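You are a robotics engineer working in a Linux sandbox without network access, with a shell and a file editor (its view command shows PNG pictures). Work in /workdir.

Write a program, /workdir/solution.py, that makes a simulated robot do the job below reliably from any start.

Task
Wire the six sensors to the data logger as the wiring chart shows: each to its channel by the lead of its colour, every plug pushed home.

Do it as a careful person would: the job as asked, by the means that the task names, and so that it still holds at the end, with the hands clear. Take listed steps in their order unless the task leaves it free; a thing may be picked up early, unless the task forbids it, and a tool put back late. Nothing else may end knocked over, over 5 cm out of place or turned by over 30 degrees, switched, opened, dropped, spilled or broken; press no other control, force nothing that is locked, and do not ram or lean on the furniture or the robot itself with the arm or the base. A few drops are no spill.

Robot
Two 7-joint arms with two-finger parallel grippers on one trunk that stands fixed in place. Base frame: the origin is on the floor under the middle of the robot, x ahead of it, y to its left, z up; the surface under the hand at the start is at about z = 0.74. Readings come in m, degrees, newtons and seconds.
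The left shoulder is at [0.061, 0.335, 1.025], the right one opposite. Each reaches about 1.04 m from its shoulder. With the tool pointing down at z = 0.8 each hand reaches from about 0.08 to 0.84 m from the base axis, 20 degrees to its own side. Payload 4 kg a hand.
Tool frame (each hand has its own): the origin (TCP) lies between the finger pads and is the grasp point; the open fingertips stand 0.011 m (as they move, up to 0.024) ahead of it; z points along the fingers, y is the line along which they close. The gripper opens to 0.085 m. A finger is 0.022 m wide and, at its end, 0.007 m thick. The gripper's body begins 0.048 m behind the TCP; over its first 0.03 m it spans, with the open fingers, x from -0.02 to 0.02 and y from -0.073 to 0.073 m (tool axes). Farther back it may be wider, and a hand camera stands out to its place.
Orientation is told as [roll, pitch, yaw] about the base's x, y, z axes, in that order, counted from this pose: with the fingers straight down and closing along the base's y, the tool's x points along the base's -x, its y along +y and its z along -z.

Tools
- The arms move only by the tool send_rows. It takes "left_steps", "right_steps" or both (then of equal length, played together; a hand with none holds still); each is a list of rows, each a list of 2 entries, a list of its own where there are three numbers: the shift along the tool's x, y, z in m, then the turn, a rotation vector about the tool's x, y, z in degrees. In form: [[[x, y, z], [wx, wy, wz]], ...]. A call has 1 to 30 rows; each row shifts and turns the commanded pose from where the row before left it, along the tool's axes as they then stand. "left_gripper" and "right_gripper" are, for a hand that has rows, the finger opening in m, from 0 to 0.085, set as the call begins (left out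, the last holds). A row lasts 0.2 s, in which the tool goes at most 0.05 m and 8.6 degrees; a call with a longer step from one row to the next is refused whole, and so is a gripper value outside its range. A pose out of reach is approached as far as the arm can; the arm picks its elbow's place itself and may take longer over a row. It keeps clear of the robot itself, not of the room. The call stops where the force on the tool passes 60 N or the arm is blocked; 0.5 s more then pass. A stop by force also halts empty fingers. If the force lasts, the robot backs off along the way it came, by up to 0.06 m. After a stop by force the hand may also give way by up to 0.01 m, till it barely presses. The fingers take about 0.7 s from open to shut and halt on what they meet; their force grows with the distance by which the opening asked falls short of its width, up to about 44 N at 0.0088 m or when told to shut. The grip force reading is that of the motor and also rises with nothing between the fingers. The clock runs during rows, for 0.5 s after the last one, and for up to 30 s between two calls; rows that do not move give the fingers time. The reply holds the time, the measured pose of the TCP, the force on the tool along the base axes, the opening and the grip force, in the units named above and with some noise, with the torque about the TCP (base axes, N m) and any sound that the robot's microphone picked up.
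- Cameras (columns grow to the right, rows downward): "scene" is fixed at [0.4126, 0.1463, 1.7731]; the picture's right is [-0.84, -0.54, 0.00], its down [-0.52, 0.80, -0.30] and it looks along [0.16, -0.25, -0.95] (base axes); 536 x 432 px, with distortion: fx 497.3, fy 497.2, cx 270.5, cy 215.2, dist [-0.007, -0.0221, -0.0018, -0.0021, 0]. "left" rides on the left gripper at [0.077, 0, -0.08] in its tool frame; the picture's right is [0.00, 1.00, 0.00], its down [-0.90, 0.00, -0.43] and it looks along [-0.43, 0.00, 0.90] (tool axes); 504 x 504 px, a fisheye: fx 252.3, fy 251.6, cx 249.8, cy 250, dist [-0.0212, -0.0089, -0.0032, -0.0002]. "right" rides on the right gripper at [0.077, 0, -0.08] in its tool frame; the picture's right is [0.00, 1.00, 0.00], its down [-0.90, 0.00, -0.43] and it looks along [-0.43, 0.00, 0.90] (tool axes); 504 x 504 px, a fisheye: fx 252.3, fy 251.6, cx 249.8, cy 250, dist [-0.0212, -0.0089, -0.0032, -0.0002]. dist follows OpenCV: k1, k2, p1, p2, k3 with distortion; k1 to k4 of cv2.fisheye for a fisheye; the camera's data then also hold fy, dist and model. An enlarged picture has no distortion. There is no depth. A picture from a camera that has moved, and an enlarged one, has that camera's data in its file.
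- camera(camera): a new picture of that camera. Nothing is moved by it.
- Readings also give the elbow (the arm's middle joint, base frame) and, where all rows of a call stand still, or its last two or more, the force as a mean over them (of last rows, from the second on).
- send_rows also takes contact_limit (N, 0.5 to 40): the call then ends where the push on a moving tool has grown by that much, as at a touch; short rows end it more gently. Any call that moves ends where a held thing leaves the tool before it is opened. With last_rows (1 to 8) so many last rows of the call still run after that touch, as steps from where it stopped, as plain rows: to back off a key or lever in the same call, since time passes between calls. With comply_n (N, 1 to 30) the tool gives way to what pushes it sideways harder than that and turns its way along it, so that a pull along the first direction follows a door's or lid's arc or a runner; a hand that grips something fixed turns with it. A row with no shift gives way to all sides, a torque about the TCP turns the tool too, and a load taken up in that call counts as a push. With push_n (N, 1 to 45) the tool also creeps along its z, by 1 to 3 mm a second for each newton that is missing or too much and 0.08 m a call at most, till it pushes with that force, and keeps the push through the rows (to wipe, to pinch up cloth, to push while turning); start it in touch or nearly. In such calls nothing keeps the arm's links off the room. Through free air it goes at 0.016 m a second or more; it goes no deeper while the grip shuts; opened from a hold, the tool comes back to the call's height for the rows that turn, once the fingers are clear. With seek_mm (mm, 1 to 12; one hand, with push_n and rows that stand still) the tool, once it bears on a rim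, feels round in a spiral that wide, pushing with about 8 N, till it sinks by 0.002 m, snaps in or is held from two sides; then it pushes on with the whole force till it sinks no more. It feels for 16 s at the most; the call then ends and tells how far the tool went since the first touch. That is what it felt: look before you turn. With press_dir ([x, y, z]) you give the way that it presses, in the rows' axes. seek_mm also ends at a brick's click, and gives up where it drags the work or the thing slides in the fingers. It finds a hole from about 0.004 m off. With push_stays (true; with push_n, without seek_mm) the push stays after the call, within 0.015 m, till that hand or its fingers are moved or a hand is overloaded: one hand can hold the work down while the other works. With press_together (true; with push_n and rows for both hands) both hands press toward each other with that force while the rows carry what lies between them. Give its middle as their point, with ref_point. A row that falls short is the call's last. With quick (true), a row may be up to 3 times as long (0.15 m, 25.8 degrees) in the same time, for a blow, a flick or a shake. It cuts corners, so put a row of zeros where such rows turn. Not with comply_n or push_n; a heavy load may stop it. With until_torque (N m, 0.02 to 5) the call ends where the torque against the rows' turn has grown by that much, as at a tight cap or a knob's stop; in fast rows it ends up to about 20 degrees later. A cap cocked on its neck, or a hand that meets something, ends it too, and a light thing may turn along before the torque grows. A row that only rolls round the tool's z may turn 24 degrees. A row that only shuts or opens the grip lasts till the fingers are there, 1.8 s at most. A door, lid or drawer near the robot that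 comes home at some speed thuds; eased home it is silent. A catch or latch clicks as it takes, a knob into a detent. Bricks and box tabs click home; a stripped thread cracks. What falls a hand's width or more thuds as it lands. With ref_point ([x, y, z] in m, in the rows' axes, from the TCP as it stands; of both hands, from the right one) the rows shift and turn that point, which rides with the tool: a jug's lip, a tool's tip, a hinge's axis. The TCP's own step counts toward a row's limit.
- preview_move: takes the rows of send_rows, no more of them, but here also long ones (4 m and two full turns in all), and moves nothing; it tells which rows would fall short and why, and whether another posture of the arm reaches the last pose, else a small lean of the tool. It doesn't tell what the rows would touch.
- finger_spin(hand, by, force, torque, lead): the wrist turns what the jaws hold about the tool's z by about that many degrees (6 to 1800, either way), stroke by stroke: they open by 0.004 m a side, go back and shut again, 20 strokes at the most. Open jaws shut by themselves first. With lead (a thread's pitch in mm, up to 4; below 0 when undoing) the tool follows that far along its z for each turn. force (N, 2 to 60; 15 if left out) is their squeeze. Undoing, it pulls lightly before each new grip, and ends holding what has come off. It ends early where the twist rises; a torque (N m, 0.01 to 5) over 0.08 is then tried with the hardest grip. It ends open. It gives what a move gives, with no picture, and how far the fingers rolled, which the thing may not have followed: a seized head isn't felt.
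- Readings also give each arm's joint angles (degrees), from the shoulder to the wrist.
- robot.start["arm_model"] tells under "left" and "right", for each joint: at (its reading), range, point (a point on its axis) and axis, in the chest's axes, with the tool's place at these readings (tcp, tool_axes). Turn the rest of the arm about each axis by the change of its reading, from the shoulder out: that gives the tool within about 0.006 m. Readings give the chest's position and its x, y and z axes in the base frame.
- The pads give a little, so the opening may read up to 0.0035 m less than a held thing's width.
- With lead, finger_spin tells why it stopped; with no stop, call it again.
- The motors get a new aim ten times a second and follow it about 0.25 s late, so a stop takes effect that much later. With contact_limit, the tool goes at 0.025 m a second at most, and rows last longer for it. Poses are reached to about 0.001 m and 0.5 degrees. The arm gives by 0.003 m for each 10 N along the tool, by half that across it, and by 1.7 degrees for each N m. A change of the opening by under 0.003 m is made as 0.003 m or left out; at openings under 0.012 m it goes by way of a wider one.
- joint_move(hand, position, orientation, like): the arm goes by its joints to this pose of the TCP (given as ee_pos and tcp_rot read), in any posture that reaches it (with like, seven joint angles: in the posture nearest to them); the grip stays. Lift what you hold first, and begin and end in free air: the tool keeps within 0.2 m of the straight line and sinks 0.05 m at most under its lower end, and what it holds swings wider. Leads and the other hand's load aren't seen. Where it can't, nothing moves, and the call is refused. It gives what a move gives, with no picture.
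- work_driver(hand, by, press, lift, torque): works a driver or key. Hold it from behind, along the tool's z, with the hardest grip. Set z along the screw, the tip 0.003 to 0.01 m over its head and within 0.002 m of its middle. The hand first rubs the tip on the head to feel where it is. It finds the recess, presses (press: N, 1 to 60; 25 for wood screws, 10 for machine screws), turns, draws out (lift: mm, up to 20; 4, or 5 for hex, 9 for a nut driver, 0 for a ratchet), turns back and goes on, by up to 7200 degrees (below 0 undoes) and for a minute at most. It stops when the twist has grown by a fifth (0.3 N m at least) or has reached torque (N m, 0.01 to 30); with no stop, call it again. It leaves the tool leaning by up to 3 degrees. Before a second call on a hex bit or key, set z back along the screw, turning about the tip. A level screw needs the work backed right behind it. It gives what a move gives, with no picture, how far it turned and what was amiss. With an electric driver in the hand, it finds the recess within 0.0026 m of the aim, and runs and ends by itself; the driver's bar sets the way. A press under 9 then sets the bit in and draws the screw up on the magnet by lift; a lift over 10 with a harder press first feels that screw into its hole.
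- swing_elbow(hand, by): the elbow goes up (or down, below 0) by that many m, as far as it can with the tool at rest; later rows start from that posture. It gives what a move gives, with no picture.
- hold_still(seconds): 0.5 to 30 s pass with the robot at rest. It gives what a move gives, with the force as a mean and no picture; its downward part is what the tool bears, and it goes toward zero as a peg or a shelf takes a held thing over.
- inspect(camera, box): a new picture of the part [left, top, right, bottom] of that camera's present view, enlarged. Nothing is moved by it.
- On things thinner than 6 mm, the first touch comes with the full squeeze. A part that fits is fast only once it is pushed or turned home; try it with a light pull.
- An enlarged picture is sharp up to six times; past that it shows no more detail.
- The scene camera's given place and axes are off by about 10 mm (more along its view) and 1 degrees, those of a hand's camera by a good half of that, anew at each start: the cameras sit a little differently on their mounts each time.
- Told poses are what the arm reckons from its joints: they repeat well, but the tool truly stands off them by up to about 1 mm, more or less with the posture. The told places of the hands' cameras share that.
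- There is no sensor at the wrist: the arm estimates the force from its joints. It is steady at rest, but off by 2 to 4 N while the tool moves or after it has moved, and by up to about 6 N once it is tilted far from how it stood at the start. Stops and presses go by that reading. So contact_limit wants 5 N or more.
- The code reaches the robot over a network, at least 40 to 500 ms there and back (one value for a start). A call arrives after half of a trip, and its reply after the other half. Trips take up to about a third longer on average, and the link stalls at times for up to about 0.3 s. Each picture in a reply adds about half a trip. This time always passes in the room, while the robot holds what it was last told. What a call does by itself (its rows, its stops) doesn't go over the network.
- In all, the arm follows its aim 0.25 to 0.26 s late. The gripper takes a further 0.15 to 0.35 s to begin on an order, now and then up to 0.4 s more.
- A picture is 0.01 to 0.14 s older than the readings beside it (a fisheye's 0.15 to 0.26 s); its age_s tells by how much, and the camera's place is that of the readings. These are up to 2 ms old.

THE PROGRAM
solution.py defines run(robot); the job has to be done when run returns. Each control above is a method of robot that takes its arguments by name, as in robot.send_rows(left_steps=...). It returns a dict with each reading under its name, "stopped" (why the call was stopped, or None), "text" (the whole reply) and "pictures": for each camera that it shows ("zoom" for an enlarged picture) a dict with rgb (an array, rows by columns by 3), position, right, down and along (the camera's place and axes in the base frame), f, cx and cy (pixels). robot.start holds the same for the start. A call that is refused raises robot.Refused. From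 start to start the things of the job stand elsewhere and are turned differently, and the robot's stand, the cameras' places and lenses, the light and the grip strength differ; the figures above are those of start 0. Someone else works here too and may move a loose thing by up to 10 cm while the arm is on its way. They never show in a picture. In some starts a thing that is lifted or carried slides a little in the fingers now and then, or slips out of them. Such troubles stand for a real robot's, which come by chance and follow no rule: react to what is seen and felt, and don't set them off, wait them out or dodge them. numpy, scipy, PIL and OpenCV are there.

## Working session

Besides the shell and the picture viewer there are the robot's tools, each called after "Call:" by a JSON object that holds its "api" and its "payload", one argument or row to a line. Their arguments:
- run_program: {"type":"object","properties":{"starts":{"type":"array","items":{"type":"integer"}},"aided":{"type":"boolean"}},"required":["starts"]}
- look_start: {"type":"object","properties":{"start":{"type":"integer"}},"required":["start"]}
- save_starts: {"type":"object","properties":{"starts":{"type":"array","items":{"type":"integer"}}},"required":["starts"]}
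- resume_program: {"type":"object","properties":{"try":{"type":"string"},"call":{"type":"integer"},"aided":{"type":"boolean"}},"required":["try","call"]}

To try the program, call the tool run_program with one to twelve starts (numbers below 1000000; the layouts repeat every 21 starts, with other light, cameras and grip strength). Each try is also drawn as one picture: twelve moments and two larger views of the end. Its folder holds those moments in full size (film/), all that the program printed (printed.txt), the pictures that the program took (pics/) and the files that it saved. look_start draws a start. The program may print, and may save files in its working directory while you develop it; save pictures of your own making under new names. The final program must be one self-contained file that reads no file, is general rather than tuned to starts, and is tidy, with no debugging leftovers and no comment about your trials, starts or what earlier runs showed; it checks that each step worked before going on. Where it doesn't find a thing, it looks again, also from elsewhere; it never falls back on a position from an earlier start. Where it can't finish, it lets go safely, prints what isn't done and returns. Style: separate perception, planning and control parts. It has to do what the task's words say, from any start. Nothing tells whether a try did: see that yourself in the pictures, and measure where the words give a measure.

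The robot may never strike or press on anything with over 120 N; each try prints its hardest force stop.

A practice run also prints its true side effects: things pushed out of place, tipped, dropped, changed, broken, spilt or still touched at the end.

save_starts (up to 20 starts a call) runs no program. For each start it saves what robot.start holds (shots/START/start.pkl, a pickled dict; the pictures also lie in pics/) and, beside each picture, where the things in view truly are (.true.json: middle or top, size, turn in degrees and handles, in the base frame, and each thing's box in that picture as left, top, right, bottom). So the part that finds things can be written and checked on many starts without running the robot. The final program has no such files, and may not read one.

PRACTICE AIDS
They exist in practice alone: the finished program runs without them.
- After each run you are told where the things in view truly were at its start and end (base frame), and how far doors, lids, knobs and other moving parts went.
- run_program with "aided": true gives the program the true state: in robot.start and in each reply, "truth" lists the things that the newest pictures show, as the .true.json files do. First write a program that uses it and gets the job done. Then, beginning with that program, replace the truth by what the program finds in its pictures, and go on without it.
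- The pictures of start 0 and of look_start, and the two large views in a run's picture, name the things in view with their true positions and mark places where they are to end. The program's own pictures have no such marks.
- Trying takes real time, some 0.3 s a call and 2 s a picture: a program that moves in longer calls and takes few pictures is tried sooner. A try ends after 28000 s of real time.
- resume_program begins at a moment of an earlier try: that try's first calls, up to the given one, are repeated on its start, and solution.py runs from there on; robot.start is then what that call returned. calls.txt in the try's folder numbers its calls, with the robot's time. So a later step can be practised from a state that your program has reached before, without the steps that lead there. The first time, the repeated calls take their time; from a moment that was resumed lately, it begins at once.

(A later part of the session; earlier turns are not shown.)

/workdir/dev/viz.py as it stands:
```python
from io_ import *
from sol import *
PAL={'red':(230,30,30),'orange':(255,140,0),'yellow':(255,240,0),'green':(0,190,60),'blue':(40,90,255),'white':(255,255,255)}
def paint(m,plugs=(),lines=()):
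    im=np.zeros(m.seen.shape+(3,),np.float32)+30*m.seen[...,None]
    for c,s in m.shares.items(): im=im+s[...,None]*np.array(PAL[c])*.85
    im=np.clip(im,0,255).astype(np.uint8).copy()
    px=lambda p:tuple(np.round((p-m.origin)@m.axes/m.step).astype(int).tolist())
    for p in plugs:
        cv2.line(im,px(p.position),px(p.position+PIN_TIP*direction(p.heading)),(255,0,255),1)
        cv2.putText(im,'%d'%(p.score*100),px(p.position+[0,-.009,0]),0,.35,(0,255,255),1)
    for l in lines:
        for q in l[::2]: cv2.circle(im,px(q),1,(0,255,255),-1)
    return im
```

```bash
cd /workdir && cat parts/60_job.py
```

```text
# =============================================================================
# The job
# =============================================================================

# Looks at the row, for the left hand: (metres left of the logger's middle, distance, yaw, pitch).
CLOSE_LOOKS = [(0.29, 0.25, 0, -35), (0.26, 0.23, -15, -20), (0.27, 0.22, 40, -25),
               (0.22, 0.28, 0, -3), (0.06, 0.23, -25, -35), (0.04, 0.22, 15, -20)]
MORE_LOOKS = [(0.36, 0.28, 15, -30), (0.18, 0.26, -10, -42), (0.0, 0.28, -10, -28)]
# Looks at the table, for the left hand: (out, left, height).
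OVERVIEWS = [(0.15, 0.24, 0.34), (0.10, 0.30, 0.36), (0.13, 0.19, 0.33)]
REST_POSES = {hand: Pose([0.42, SIDE[hand] * 0.5, 1.12], SIDE[hand] * 15.0) for hand in HANDS}
MOST_STEPS = 70
MOST_BLIND_LOOKS = 6
DOUBTFUL_GAP = 0.0028
HOME_GAP = 0.004
SEEN_PLUG = 0.48


class Job:
    def __init__(self, robot):
        self.arms = Arms(robot)
        self.reach = Reach(robot.start)
        self.row = None
        self.row_views = []
        self.steps = 0
        self.blind_looks = 0
        self.tried = []
        self.failed_grasps = []

    # ---- Getting about ----

    def can_visit(self, hand, waypoints):
        idle = aside_pose(OTHER[hand], waypoints + [self.arms.aim[hand]])
        return self.arms.can_follow({hand: waypoints, OTHER[hand]: [idle]})

    def make_room(self, hand, waypoints):
        """Move the other hand away from where this one is going."""
        idle = OTHER[hand]
        aside = aside_pose(idle, waypoints + [self.arms.aim[hand]])
        return self.arms.go({idle: self.path_to(idle, aside)})

    def path_to(self, hand, pose):
        return [pose] if self.row is None else route(self.row, self.arms.aim[hand], pose)

    def look_from(self, hand, pose, points):
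        """An enlarged picture from a pose, with the other hand out of the way. None if the pose is out of reach."""
        path = self.path_to(hand, pose)
        if self.can_visit(hand, path) and self.make_room(hand, path) and self.arms.go({hand: path}):
            return self.arms.look(hand, points)
        return None

    def stand_clear(self):
        """Let go of anything that is held and take both hands up and away."""
        for hand in HANDS:
            if self.arms.grip[hand] == 0.0:
                self.put_down(hand, None)
        self.arms.go({hand: self.path_to(hand, REST_POSES[hand]) for hand in HANDS})

    def limber_up(self):
        """Give both arms the posture in which they can take plugs that lie any way, if they have lost it."""
        stiff = [hand for hand in HANDS if not self.arms.is_limber(hand)]
        if stiff:
            self.stand_clear()
        for hand in stiff:
            self.arms.limber_up(hand, REST_POSES[hand])

    # ---- Learning the bench ----

    def locate_row(self):
        """The rough place of the logger's middle, from high above the bench."""
        rings = []
        for x, y in ((0.47, -0.05), (0.42, 0.05), (0.52, -0.12)):
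            poses = {hand: Pose([x, y + SIDE[hand] * 0.21, 1.0], pitch=-30) for hand in HANDS}
            self.arms.go({hand: [pose] for hand, pose in poses.items()}, grip=WIDE_OPEN)
            for hand, pose in poses.items():
                xs, ys = (x + 0.05, x + 0.35), (pose.position[1] - 0.32, pose.position[1] + 0.32)
                view = self.arms.look(hand, [[a, b, TABLE_Z + SOCKET_HEIGHT] for a in xs for b in ys])
                rings += find_rings(view, xs, ys)
            middle = middle_of_sensors(rings)
            if middle is not None:
                return middle
        return None

    def survey(self):
        """Find every socket and calibrate both hand cameras."""
        middle = self.locate_row()
        if middle is None:
            return False
        sightings, pictures = [], []
        for looks in (CLOSE_LOOKS, MORE_LOOKS):
            for hand in HANDS:
                for left, distance, yaw, pitch in looks:
                    target = middle + [0.0, SIDE[hand] * left, 0.0]
                    frame = [target + [0.0, y * distance, z] for y in (-0.6, 0.6) for z in (-0.04, 0.05)]
                    view = self.look_from(hand, viewing_pose(target, distance, SIDE[hand] * yaw, pitch), frame)
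                    if view is not None:
                        pictures.append((hand, view.picture))
                        sightings += sight_rings(hand, view, target[0] + np.array([-0.03, 0.03]),
                                                 target[1] + np.array([-0.25, 0.25]))
                self.arms.go({hand: [aside_pose(hand, [Pose(middle)])]})
            solved = solve_row(sightings)
            if solved:
                self.row, self.arms.mount_error = solved
                self.row_views = [View(picture, self.arms.mount_error[hand]) for hand, picture in pictures]
                return True
        return False

    def learn_wiring(self):
        """Read the chart and give every socket its colour."""
        hands = sorted(HANDS, key=lambda hand: -SIDE[hand] * self.row.centre[1])
        for out, left, height in ((0.04, 0.0, 0.37), (0.0, 0.04, 0.41), (0.08, -0.04, 0.42)):
            for hand in hands:
                pose = Pose(self.row.point(out, left, height), self.row.heading, -35)
                view = self.look_from(hand, pose, chart_points(self.row, step=0.01))
                chart = view and read_chart(view, self.row)
                if chart and assign_colours(self.row, chart, self.row_views):
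                    return True
        return False

    # ---- Looking at the leads ----

    def map_table(self):
        """Map the whole table, each time from other places."""
        row = self.row
        out, left, height = OVERVIEWS[self.steps % len(OVERVIEWS)]
        poses = {hand: Pose(row.point(out, SIDE[hand] * left, height), row.heading) for hand in HANDS}
        self.arms.go({hand: self.path_to(hand, pose) for hand, pose in poses.items()})
        views = [self.arms.look(hand, [row.point(out, SIDE[hand] * left) for out in (0.0, 0.36) for left in lefts])
                 for hand in HANDS for lefts in ((-0.03, 0.29), (0.25, 0.58))]
        row.table_depth = row.table_depth or find_table_edge(row, views)
        return TableMap(row, views, (0.0, row.table_depth), (-0.6, 0.6), step=0.001)

    def frame_around(self, point, size):
        return [point + a * self.row.inward + b * self.row.leftward for a in (-size, size) for b in (-size, size)]

    def map_around(self, view, point, size):
        out, left = self.row.out(point), self.row.left(point)
        return TableMap(self.row, [view], (out - size, out + size), (left - size, left + size), step=0.0005)

    def look_down_on(self, errand):
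        """A close map of a plug's surroundings from straight above, where hanging cables show in their true places."""
        plug = errand.plug
        pose = grasp_pose(self.row, plug.position, plug.heading, PLUG_PITCH)
        middle, size = plug.point(-0.03), 0.085
        routes = [] if errand.socket is None else wiring_routes(self.row, self.reach, errand, pose)
        for hand in dict.fromkeys([hand for _, hand, _ in routes] + self.reach.hands_for([pose]) + list(HANDS)):
            for above in poses_to_look_down(self.row, self.reach, hand, plug.point(-0.015)):
                view = self.look_from(hand, above, self.frame_around(middle, size))
                if view is not None:
                    return self.map_around(view, middle, size)
        return None

    # ---- Handling a plug ----

    def take(self, hand, plug, grasp):
        """Close the fingers on a plug or its cable and draw it clear. Returns how the plug sits, or None."""
        arms, above = self.arms, grasp.pose.shifted(0.025 * UP)
        if not arms.go({hand: self.path_to(hand, above)}, grip=grasp.opening):
            return None
        view = arms.look(hand, self.frame_around(grasp.point, 0.04))
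        offset = self.map_around(view, grasp.point, 0.04).offset_of(plug.colour, grasp.point, grasp.pose.yaw)
        if offset is None:
            return None
        if arms.lower(hand, grasp.pose.shifted(offset - 0.003 * UP)) < 0.008:
            hold = Hold(arms.pose(hand).to_tool(plug.position) * [1.0, 0.0, 1.0], grasp.pose.pitch)
            arms.shut(hand)
            widths = PLUG_WIDTHS if grasp.on_plug else CABLE_WIDTHS
            if (arms.holds(hand, widths) and arms.carry(hand, [arms.aim[hand].shifted(0.005 * UP), grasp.drawn_back])
                    and arms.holds(hand, widths)):
                return hold
        arms.let_go(hand, self.row.table_z + TRAVEL_HEIGHT)
        return None

    def plug_in(self, hand, waypoints, socket, hold):
        """Carry the held plug to a socket, measure how it sits and push it home. Returns whether it is in."""
        arms, row = self.arms, self.row
        path = waypoints + route(row, waypoints[-1], seat_pose(row, socket, hold, -STANDOFF))
        for _ in range(2):
            if not arms.carry(hand, path) or not arms.holds(hand, PLUG_WIDTHS):
                return False
            pose = arms.pose(hand)
            view = arms.look(hand, pose.to_base([hold.point(along) + [0.0, y, 0.0]
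                                                 for along in (-0.032, 0.065) for y in (-0.02, 0.02)]))
            seen, score = fit_hold(view, pose, hold)
            hold = seen if score > SEEN_PLUG else hold
            if not is_firm(hold):
                return False
            ring, _, support = fit_ring(view, socket.kind, socket.position, row.inward)
            home = seat_pose(row, socket, hold).shifted((ring - socket.position) * (support > 0.45))
            if not arms.carry(hand, [home.shifted(-0.02 * row.inward)]):
                return False
            arms.move({hand: [home.shifted(-(PIN_TIP - COLLAR_FRONT + 0.003) * row.inward)]}, step=0.005)
            if arms.push(hand, home, row.inward):
                arms.let_go(hand, row.table_z + TRAVEL_HEIGHT + 0.02)
                return True
            path = [home.shifted(-STANDOFF * row.inward)]
            arms.move({hand: path}, step=0.004)
        return False

    def put_down(self, hand, waypoints):
        """Lay the held lead down along a landing's waypoints, or else below the hand, and let go."""
        arms, row = self.arms, self.row
        if arms.opening(hand) > CABLE_WIDTHS[0]:
            if waypoints is None or not arms.carry(hand, self.path_to(hand, waypoints[0])):
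                here = arms.aim[hand]
                waypoints = [grasp_pose(row, here.at_height(row.table_z + PLUG_RADIUS).position, here.yaw, here.pitch)]
            arms.lower(hand, waypoints[-1])
        arms.let_go(hand, row.table_z + TRAVEL_HEIGHT)

    def is_worth_trying(self, grasp):
        """A place on a plug gets two tries, and one on a cable a single try."""
        failures = sum(level_distance(grasp.point, point) < 0.004 for point in self.failed_grasps)
        return failures < (2 if grasp.on_plug else 1)

    def choose_move(self, table, close, errand):
        """The best move that an arm can make for an errand, or None. The other hand goes out of its way."""
        row, plug = self.row, errand.plug
        crowded = itertools.islice(grasps_along(row, close, plug), 2)
        grasps = filter(self.is_worth_trying, itertools.chain(free_grasps(row, close, plug), crowded))
        for move in itertools.islice(possible_moves(row, self.reach, table, errand, grasps), 18):
            path = self.path_to(move.hand, move.grasp.pose) + path_after_grasp(row, errand, move)
            if self.can_visit(move.hand, path) and self.make_room(move.hand, path):
                return move
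        return None

    def run_errand(self, table, errand):
        """Wire the errand's plug, or else lay it where the errand needs it. Returns whether it is wired."""
        close = self.look_down_on(errand)
        if close is None:
            return False
        errand = replace(errand, plug=close.find_again(errand.plug))
        move = self.choose_move(table, close, errand)
        if move is None:
            return False
        hand, grasp = move.hand, move.grasp
        hold = self.take(hand, errand.plug, grasp)
        if hold is None:
            self.failed_grasps.append(grasp.point)
            return False
        if move.wires:
            if self.plug_in(hand, move.waypoints, errand.socket, hold):
                return True
            move = landing(self.row, self.reach, table, errand, hand, grasp, self.arms.aim[hand].position)
        self.put_down(hand, move and move.waypoints)
        return False

    # ---- Checking ----

    def gap_at(self, socket):
        """How far a socket's plug is from home, or None if no plug is seen in it."""
        seat = self.row.seat(socket)
        for yaw, pitch in ((0.0, -5.0), (20.0, -15.0), (-20.0, -15.0)):
            pose = viewing_pose(seat, 0.24, self.row.heading + yaw, pitch)
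            for hand in self.reach.hands_for([pose])[:1]:
                view = self.look_from(hand, pose, self.frame_around(seat, 0.04))
                gap, score = (None, 0.0) if view is None else fit_seat(view, self.row, socket)
                if score > SEEN_PLUG:
                    return gap
        return None

    def press_home(self, socket, gap):
        """Take a plug that stands out of its socket by its body and push it again."""
        arms, row = self.arms, self.row
        home = seat_pose(row, socket, usual_hold(row)).shifted(-0.003 * row.inward)
        pose = home.shifted(-gap * row.inward)
        for hand in self.reach.hands_for([home.shifted(MOST_PUSH * row.inward)])[:1]:
            path = self.path_to(hand, pose.shifted(0.025 * UP))
            if self.make_room(hand, path) and arms.go({hand: path}, grip=RELEASE_OPENING):
                if arms.lower(hand, pose) < 0.003:
                    arms.shut(hand)
                    if arms.holds(hand, PLUG_WIDTHS):
                        arms.push(hand, home, row.inward)
                arms.let_go(hand, row.table_z + TRAVEL_HEIGHT + 0.02)

    def check_sockets(self):
        """Look at every plug that should be in, and push those that stand out. Returns where one still does."""
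        self.arms.heard["pop"] = 0
        proud = []
        for socket in [socket for socket in self.row.sockets if socket.filled]:
            gap = self.gap_at(socket)
            if gap is not None and gap > DOUBTFUL_GAP:
                self.press_home(socket, gap)
                gap = self.gap_at(socket)
            socket.filled = gap is not None
            if socket.filled and gap > HOME_GAP:
                proud.append(socket)
        return proud

    # ---- The whole job ----

    def open_colours(self):
        return [colour for colour in COLOURS if not all(socket.filled for socket in self.row.of_colour(colour))]

    def can_go_on(self):
        return self.open_colours() and self.steps < MOST_STEPS and self.blind_looks < MOST_BLIND_LOOKS

    def take_step(self):
        """Map the table and get on with one plug."""
        self.limber_up()
        table = self.map_table()
        self.steps += 1
        leads = [lead for lead in map(table.find_lead, self.open_colours()) if lead is not None]
        self.blind_looks = 0 if leads else self.blind_looks + 1
        if leads:
            errand = choose_errand(self.row, self.reach, table, leads, self.tried)
            if self.run_errand(table, errand):
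                errand.socket.filled = True
            else:
                self.tried.append(errand)

    def work(self):
        """Do the job. Returns what isn't done, in words."""
        self.limber_up()
        if not self.survey():
            return ["the sockets weren't found, so nothing is wired"]
        if not self.learn_wiring():
            return ["the chart couldn't be read, so nothing is wired"]
        proud = []
        for _ in range(4):
            while self.can_go_on() and not self.arms.heard["pop"]:
                self.take_step()
            proud = self.check_sockets()
            if not self.can_go_on():
                break
        return ([f"the {s.colour} lead isn't in its {s.kind} socket" for s in self.row.sockets if not s.filled]
                + [f"the {s.colour} plug isn't fully home in its {s.kind} socket" for s in proud])


def run(robot):
    job = Job(robot)
    try:
        left_to_do = job.work()
    except robot.Refused as refusal:
        left_to_do = [f"the work ended early, as the robot refused a call ({refusal})"]
    job.stand_clear()
    print("Not done: " + "; ".join(left_to_do) if left_to_do else "All six sensors are wired, with every plug home.")
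```

```bash
cd /workdir; cat dev/t9.py; cat dev/t14.py; cat dev/t12.py; cat dev/wrap.py; cat dev/build.py
```

```text
from step import *
import time
for a in sys.argv[1:]:
    run,n=a.split(':'); m,row,reach,views,st=overview(run,int(n))
    L=[l for l in map(m.find_lead,[c for c in COLOURS if not all(s.filled for s in row.of_colour(c))]) if l]
    t=time.time()
    print(a,[(l.colour,sorted(l.under)) for l in L if l.under],[('%.1f'%tr,''.join(l.colour[0] for l in o)) for tr,o,w in sorted(best_orders(row,L),key=lambda x:x[0])][:3])
    e=choose_errand(row,reach,m,L,[]); t1=time.time()
    mv=next(possible_moves(row,reach,m,e,free_grasps(row,m,e.plug)),None)
    print('  ',e.plug.colour,row.out(e.plug.position).round(3),row.left(e.plug.position).round(3),e.socket and (e.socket.kind,round(e.tracks[0][0],2)),e.gives_way_to,mv and (mv.hand,mv.wires,[(row.out(p.position).round(2),row.left(p.position).round(2),round(p.yaw),round(p.pitch)) for p in mv.waypoints[-6:]]),round(t1-t,1),round(time.time()-t1,1))
from step import *
import re,glob
def leads(run,k):
    m,row,reach,views,st=overview(run,k)
    return row,{c:m.find_lead(c) for c in COLOURS if not any(s.filled for s in row.of_colour(c))}
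out=[]
for run in sys.argv[2:]:
    txt=open(f'/workdir/runs/{run}/log.txt').read().split('==== step ')[1:]; cache={}
    for k,t in enumerate(txt,1):
        if 'put_down' not in t: continue
        c=re.search(r'choose_errand.*=> E\((\w+)\[(\S+) (\S+)\]',t); col=c[1]; p0=np.array([float(c[2]),float(c[3]),747])/1000
        lay=[np.array([float(a),float(b),747])/1000 for a,b in re.findall(r'P\(\[(\S+) (\S+) ',[l for l in t.split('\n') if 'put_down' in l][0])]
        b=int(re.search(r'take \w+.*G\(b(\d+)',t)[1])
        for j in (k,k+1):
            if j not in cache: cache[j]=leads(run,j)
        row,A=cache[k]; _,B=cache[k+1]
        if not A.get(col) or len(lay)<2: continue
        o0=max(A[col].plugs,key=lambda p:level_distance(p.position,p0))
        o1=B.get(col) and max(B[col].plugs,key=lambda p:level_distance(p.position,lay[1]))
        moved={d:round(1000*(max(row.out(p.position) for p in B[d].plugs)-max(row.out(p.position) for p in A[d].plugs))) for d in A if d!=col and A[d] and B.get(d)}
        ent=[d[0] for d in A if A[d] and d!=col and (d in A[col].under or col in A[d].under)]
        f=lambda p:round(1000*row.out(p))
        out.append((run[-2:],k,col[0],b,f(p0),f(lay[0]),f(lay[1]),f(o0.position),o1 and f(o1.position),o1 and round(o1.score,1),''.join(ent),{d[0]:v for d,v in moved.items() if abs(v)>15}))
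pickle.dump(out,open(sys.argv[1],'wb'))
from step import *
import glob,time,importlib.util,traceback
spec=importlib.util.spec_from_file_location('old','/workdir/runs/023_start23/solution.py'); old=importlib.util.module_from_spec(spec); sys.modules['old']=old; spec.loader.exec_module(old)
def d(l): return None if l is None else ([(*np.round(p.position[:2]*1000).astype(int).tolist(),round(p.heading),round(p.score,2)) for p in l.plugs],sorted(l.under))
n=0;t0=time.time()
for run in sys.argv[1:]:
    for f in sorted(glob.glob(f'/workdir/runs/{run}/step*.pkl'))[:-1]:
        k=int(f[-6:-4]); m,row,reach,views,st=overview(run,k)
        o=old.TableMap.__new__(old.TableMap); o.__dict__=m.__dict__
        for c in COLOURS:
            if all(s.filled for s in row.of_colour(c)): continue
            a,b=d(o.find_lead(c)),d(m.find_lead(c)); n+=1
            if a!=b or b is None or min(p[3] for p in b[0])<.7: print(run,k,c,a,'->' if a!=b else 'same',b if a!=b else '')
print(n,time.time()-t0)

# ======== DEV ONLY ========
import pickle,json,time,copy,traceback,base64
_real_run=run
def _f(v):
    if isinstance(v,Pose): return 'P(%s y%.0f p%.0f)'%(_f(v.position),v.yaw,v.pitch)
    if isinstance(v,np.ndarray): return '['+' '.join('%.1f'%(x*1000) for x in v.ravel()[:6])+']'
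    if isinstance(v,Plug): return '%s%s h%.0f s%.2f'%(v.colour,_f(v.position[:2]),v.heading,v.score)
    if isinstance(v,Socket): return '%s-%s'%(v.colour,v.kind)
    if isinstance(v,Errand): return 'E(%s->%s)'%(_f(v.plug),_f(v.socket) if v.socket else 'x-park '+''.join(c[0] for c in v.gives_way_to))
    if isinstance(v,Grasp): return 'G(b%.0f %s)'%(v.behind*1000,_f(v.pose))
    if isinstance(v,Move): return 'M(%s %s %s)'%(v.hand,_f(v.grasp),' '.join(_f(p) for p in v.waypoints[-3:]))
    if isinstance(v,Hold): return 'H(%s p%.1f)'%(_f(v.centre),v.pitch)
    if isinstance(v,Lead): return 'L(%s under %s)'%(v.colour,sorted(v.under))
    if isinstance(v,(float,np.floating)): return '%.4f'%v
    if isinstance(v,(list,tuple)): return '('+', '.join(_f(x) for x in v[:6])+')'
    if isinstance(v,(Job,Arms,Row,TableMap,View,Reach)): return '.'
    return str(v)[:60]
def run(robot):
    log=open('log.txt','w'); S=dict(n=0,t=0,depth=0,step=0,truth=None,views=[]); G=globals()
    def P(*x): print('%4d %5.0f'%(S['n'],S['t']),' '*S['depth'],*x,file=log,flush=True)
    class R:
        Refused=robot.Refused; start=robot.start
        def __getattr__(s,name):
            def call(**k):
                S['n']+=1
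                try: r=getattr(robot,name)(**k)
                except robot.Refused as e: P('REFUSED',name,e); raise
                S['t']=r.get('time_s',S['t'])
                if name=='preview_move' and 'fall short' in r['text']: P('preview:',r['text'][:200].replace('\n',' '))
                if name=='send_rows':
                    hs=[h for h in HANDS if h+'_steps' in k]
                    if r['stopped'] or r.get('heard') or S.get('verbose'): P('>',*[(h[0],_f(np.array(r[h+'_ee_pos'])),r[h+'_force'],r[h+'_opening']) for h in hs],str(r['stopped'])[:70],r.get('heard'))
                return r
            return call
    def spy(owner,name,verbose=False):
        fn=G[name] if owner is None else getattr(owner,name)
        def w(*a,**k):
            old=S.get('verbose'); S['verbose']=old or verbose; S['depth']+=1
            try: r=fn(*a,**k)
            finally: S['depth']-=1; S['verbose']=old
            P(name,*[x for x in map(_f,a) if x!='.'],'=>',_f(r)); return r
        if owner is None: G[name]=w
        else: setattr(owner,name,w)
    for n in ('survey','learn_wiring','take','plug_in','put_down','choose_move','gap_at','press_home','check_sockets'): spy(Job,n)
    for n in ('lower','let_go','limber_up'): spy(Arms,n)
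    for n in ('push','shut'): spy(Arms,n,True)
    for n in ('choose_errand','fit_hold','fit_seat'): spy(None,n)
    spy(TableMap,'offset_of')
    fr=fit_ring
    def fit_ring2(view,kind,centre,*a,**k):
        r=fr(view,kind,centre,*a,**k)
        if S['step']: P('ring',_f(r[0]-centre),'%.2f'%r[2])
        return r
    G['fit_ring']=fit_ring2
    go=Arms.go
    def go2(self,paths,**k):
        r=go(self,paths,**k)
        if not r: P('GO FAILED',*[(h,_f(p[-1]),_f(self.pose(h)),self.reading[h+'_joint angles']) for h,p in paths.items()])
        return r
    Arms.go=go2
    look=Arms.look
    def look2(self,hand,points):
        v=look(self,hand,points); S['views'].append(dict(n=S['n'],hand=hand,pose=vars(self.pose(hand)),pic={k:x for k,x in v.picture.items()})); return v
    Arms.look=look2
    il=Arms.is_limber
    def il2(self,hand):
        P('joints',hand,[round(a) for a in self.reading[hand+'_joint angles']]); return il(self,hand)
    Arms.is_limber=il2
    def state(job):
        r=job.row
        return dict(n=S['n'],row=r and dict(sockets=[vars(s).copy() for s in r.sockets],centre=r.centre,heading=r.heading,table_depth=r.table_depth),err=job.arms.mount_error,
            steps=job.steps,failed=list(job.failed_grasps),reach=vars(job.reach),lens={h:dict(p,rgb=p['rgb'].shape) for h,p in job.arms.lens.items()},yaw={h:p.yaw for h,p in job.arms.aim.items()})
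    def saving(name):
        fn=getattr(Job,name)
        def w(job):
            st=state(job); S['step']+=1; S['views']=[]
            P('==== step',S['step'],name,''.join(s.colour[0].upper() if s.filled else '.' for s in job.row.sockets),_f(job.row.centre) if S['step']==1 else '')
            try: return fn(job)
            finally: pickle.dump((st,S['views']),open('step%02d.pkl'%S['step'],'wb'))
        setattr(Job,name,w)
    saving('take_step'); saving('check_sockets')
    rb=R()
    if 'RESUME' in G:
        st=pickle.loads(base64.b64decode(RESUME))
        rb.start=dict(robot.start,pictures={h:dict(p,rgb=np.zeros(p['rgb'],np.uint8)) for h,p in st['lens'].items()})
        def survey(job):
            job.row=Row([Socket(**s) for s in st['row']['sockets']],st['row']['centre'],st['row']['heading'],st['row']['table_depth'])
            job.arms.mount_error=st['err']; job.steps=st.get('steps',0); job.failed_grasps=st['failed']; return True
        Job.survey=survey; Job.learn_wiring=lambda job:True; lu=Job.limber_up
        Job.limber_up=lambda job:job.row and lu(job)
        S['n']=st['n']
    if G.get('STEP_LIMIT'):
        G['MOST_STEPS']=STEP_LIMIT; Job.check_sockets=lambda job:(setattr(job,'can_go_on',lambda:False),saving('map_table'),job.map_table(),[])[-1]
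    t0=time.time()
    try: _real_run(rb)
    except Exception: P(traceback.format_exc()); raise
    finally: P('real seconds',round(time.time()-t0))
import sys,glob,pickle,base64
# usage: build.py [resume:runs/X/stepNN.pkl] [extra files appended]
args=sys.argv[1:]; res=None
if args and args[0].startswith('resume:'): res=args.pop(0)[7:]
src=''.join(open(f).read() for f in sorted(glob.glob('/workdir/parts/*.py')))
open('/workdir/dev/sol.py','w').write(src)
if res:
    st=pickle.load(open(res,'rb'))[0]; print('resume at call',st['n'])
    src+='\nRESUME=%r\n'%base64.b64encode(pickle.dumps(st))
for a in args: src+='\n'+open(a).read()
open('/workdir/solution.py','w').write(src.rstrip('\n')+'\n')
compile(src,'solution.py','exec')
```

```bash
cd /workdir && ls; ls runs 2>/dev/null | tail -5; ls dev; cat dev/seq.py; cat dev/brief.py; cat dev/step.py; nproc
```

```text
dev
parts
pics
runs
shots
solution.py
start0
tmp
024_start40
025_start25
025_start36
025_start37
025_start40
base.py
brief.py
build.py
cal0.py
io_.py
kin.py
mont.py
nopark.py
opt.py
r14.py
seq.py
sol.py
step.py
t1.py
t10.py
t11.py
t12.py
t13.py
t14.py
t15.py
t16.py
t2.py
t3.py
t4.py
t5.py
t6.py
t7.py
t8.py
t9.py
t_flip.py
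t_pick.py
t_res.py
t_survey.py
viz.py
why.py
wrap.py
from step import *
# seq.py cols x0 x1 run:a,b,c ...  overview photos only
cols,x0,x1=map(int,sys.argv[1:4]); ims=[]
for a in sys.argv[4:]:
    run,ns=a.split(':')
    for n in ns.split(','):
        st,row,reach,views,V=load_step(run,int(n))
        m=TableMap.__new__(TableMap); m.views=views[:4]
        m.points=grid(row.point(0,.6,.007),-row.inward,np.arange(0,.333,.001),-row.leftward,np.arange(0,1.2,.001)); m.seen=m.points[...,0]>0
        im=np.ascontiguousarray(np.clip(photo(m)[:,x0:x1],0,255).astype(np.uint8)); cv2.putText(im,run[-2:]+':'+n,(5,320),0,.7,(0,0,0),2); im[:,-3:]=0; im[-3:]=0
        ims.append(im)
mont(ims,cols,sc=min(1,1500/(cols*(x1-x0))))
import sys,re
# one line per step
for run in sys.argv[1:]:
    print('##',run); cur=None; out=[]
    for l in open(f'/workdir/runs/{run}/log.txt'):
        t=l[11:].strip()
        if t.startswith('==== step'):
            cur=[t.split()[2]+' '+t.split()[4]]; out.append(cur)
        elif cur is None: 
            if 'False' in t or 'FAIL' in t or 'REFUSED' in t: print(t[:150])
        elif t.startswith('choose_errand'):
            m=re.search(r'=> E\((\w+)\[(\S+) (\S+)\] h(\S+) s(\S+)->\w+-(park \w*|\w)',t); cur.append('%s(%.0f,%.0f h%s s%s)>%s'%(m[1][0].upper(),float(m[2]),float(m[3]),m[4],m[5][1:],m[6]))
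            u=' '.join(c[0].upper()+'<'+''.join(x[0] for x in re.findall(r"'(\w+)'",us)) for c,us in re.findall(r'L\((\w+) under \[([^\]]+)\]',t))
            if u: cur.append('{'+u+'}')
        elif t.startswith('take '):
            m=re.search(r'take (\w).*G\(b(\d+).*=> (\w)',t); cur.append('%s b%s %s'%(m[1],m[2],'ok' if m[3]=='H' else 'FAIL'))
        elif t.startswith('offset_of') and 'None' in t: cur.append('gone')
        elif t.startswith('plug_in'): cur.append('IN' if t.endswith('True') else 'NOT-IN')
        elif t.startswith('put_down'): cur.append('lay'+re.sub(r'\.\d| \S+\]| p-.*','',t.split('=>')[0].split('P([')[-1]).join('()'))
        elif t.startswith('push') and t.endswith('False'): cur.append('nosnap')
        elif t.startswith('GO FAILED'): cur.append('GOFAIL')
        elif t.startswith('preview'): cur.append('pv'+t.split()[1][0]+''.join(re.findall(r'\d',t.split('joint')[1].split('at its')[0]) if 'joint' in t else []))
        elif t.startswith('limber_up'): cur.append('LIMBER')
        elif t.startswith('gap_at'): cur.append(t.split('=> ')[1][:7] if 'None' in t else '%.1f'%(1000*float(t.split('=> ')[1])))
        elif t.startswith('press_home'): cur.append('PRESS')
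        elif t.startswith('>'):
            for k in ('pop','left the tool','thud'):
                if k in t: cur.append(k.upper())
        elif t.startswith('real') or 'Error' in t or 'REFUSED' in t: cur.append(t[:100])
    last=None
    for c in out:
        k=re.sub(r'[-\d.]','',' '.join(c[1:]))
        if len(c)<=3 and k==last: print(c[0].split()[0],end=' ')
        else: print(('\n' if last is not None else '')+' '.join(c),end=' ')
        last=k
    print()
from viz import *
import sol
def load_step(run,n):
    st,V=pickle.load(open(f'/workdir/runs/{run}/step{n:02d}.pkl','rb'))
    r=st['row']; row=Row([Socket(**s) for s in r['sockets']],r['centre'],r['heading'],r['table_depth'] or .333)
    reach=Reach(pickle.load(open('/workdir/shots/0/start.pkl','rb')))
    views=[View(v['pic'],st['err'][v['hand']]) for v in V]
    return st,row,reach,views,V
def overview(run,n):
    st,row,reach,views,V=load_step(run,n)
    m=TableMap(row,views[:4],(0,row.table_depth),(-.6,.6),.001)
    return m,row,reach,views,st
def photo(m):
    img=np.zeros(m.seen.shape+(3,),np.float32); near=np.full(m.seen.shape,9.)
    for v in m.views:
        d=np.where(v.covers(m.points),np.linalg.norm(m.points-v.position,axis=-1),9); img=np.where((d<near)[...,None],v.sample(m.points),img); near=np.minimum(d,near)
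    return img
def close_map(row,view,plug):
    mid=plug.position-0.035*direction(plug.heading); o,l=row.out(mid),row.left(mid)
    return TableMap(row,[view],(o-.095,o+.095),(l-.095,l+.095),.0005)
if __name__=='__main__':
    # step.py run:step ...  -> overview photo + close view of each
    ims=[]
    for a in sys.argv[1:]:
        run,n=a.split(':'); m,row,reach,views,st=overview(run,int(n))
        im=np.ascontiguousarray(np.clip(photo(m)[:,130:1070],0,255).astype(np.uint8)); cv2.putText(im,a,(5,320),0,.6,(0,0,0),2)
        extra=[cv2.resize(v.rgb,(int(v.rgb.shape[1]*im.shape[0]/v.rgb.shape[0]),im.shape[0]),interpolation=cv2.INTER_AREA) for v in views[4:6]]
        ims.append(np.hstack([im]+extra))
    mont(ims,1)
2
```

```bash
cd /workdir && python dev/brief.py 024_start37 | head -30; cd dev && python seq.py 2 130 1070 024_start37:1,2,3,4,5,6,7,8
```

```text
## 024_start37
1 ............ B(624,-268 h-15 s.94)>park o {R<ow G<w} r b2 ok lay(509 -250 y10) 
2 ............ Y(649,-137 h-36 s.88)>park obwrg {R<gw} r b2 ok lay(448 -169 y1) 
3 ............ Y(536,-143 h-16 s.93)>park wrg {R<w O<y} r b2 ok lay(469 -107 y-15) 
4 ............ O(509,-34 h-12 s.93)>c {R<ow} THUD r b39 ok THUD lay(456 1 y13) 
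5 ............ B(540,-323 h13 s.90)>c {R<w} r b2 ok IN 
6 .....B...... B(494,-293 h-90 s.91)>s {R<ow G<w} r b2 ok IN 
7 .....B...B.. W(617,179 h-13 s.90)>c {R<ow G<w} l b2 ok lay(529 63 y-26) 
8 .....B...B.. W(540,60 h-53 s.89)>s {R<o} r b2 ok IN 
9 .....B...BW. W(480,41 h-88 s.54)>c {R<o} 
10 .....B...BW. W(663,-276 h-16 s.55)>c {R<o} GOFAIL r b29 FAIL 
11 .....B...BW. W(479,41 h-90 s.59)>c {R<o} r b2 ok IN 
12 .....B..WBW. R(598,76 h-31 s.91)>c l b2 ok IN 
13 ....RB..WBW. R(567,410 h73 s.89)>s {G<or} l b2 ok IN 
14 R...RB..WBW. G(581,132 h0 s.88)>c l b2 ok IN 
15 R...RBG.WBW. G(503,318 h94 s.86)>s l b2 ok IN 
16 RG..RBG.WBW. 17 18 19 20 21 
22 RG..RBG.WBW. -2.4 -1.0 0.2 -0.8 -1.0 -1.8 -1.4 0.6 real seconds 2467 
```

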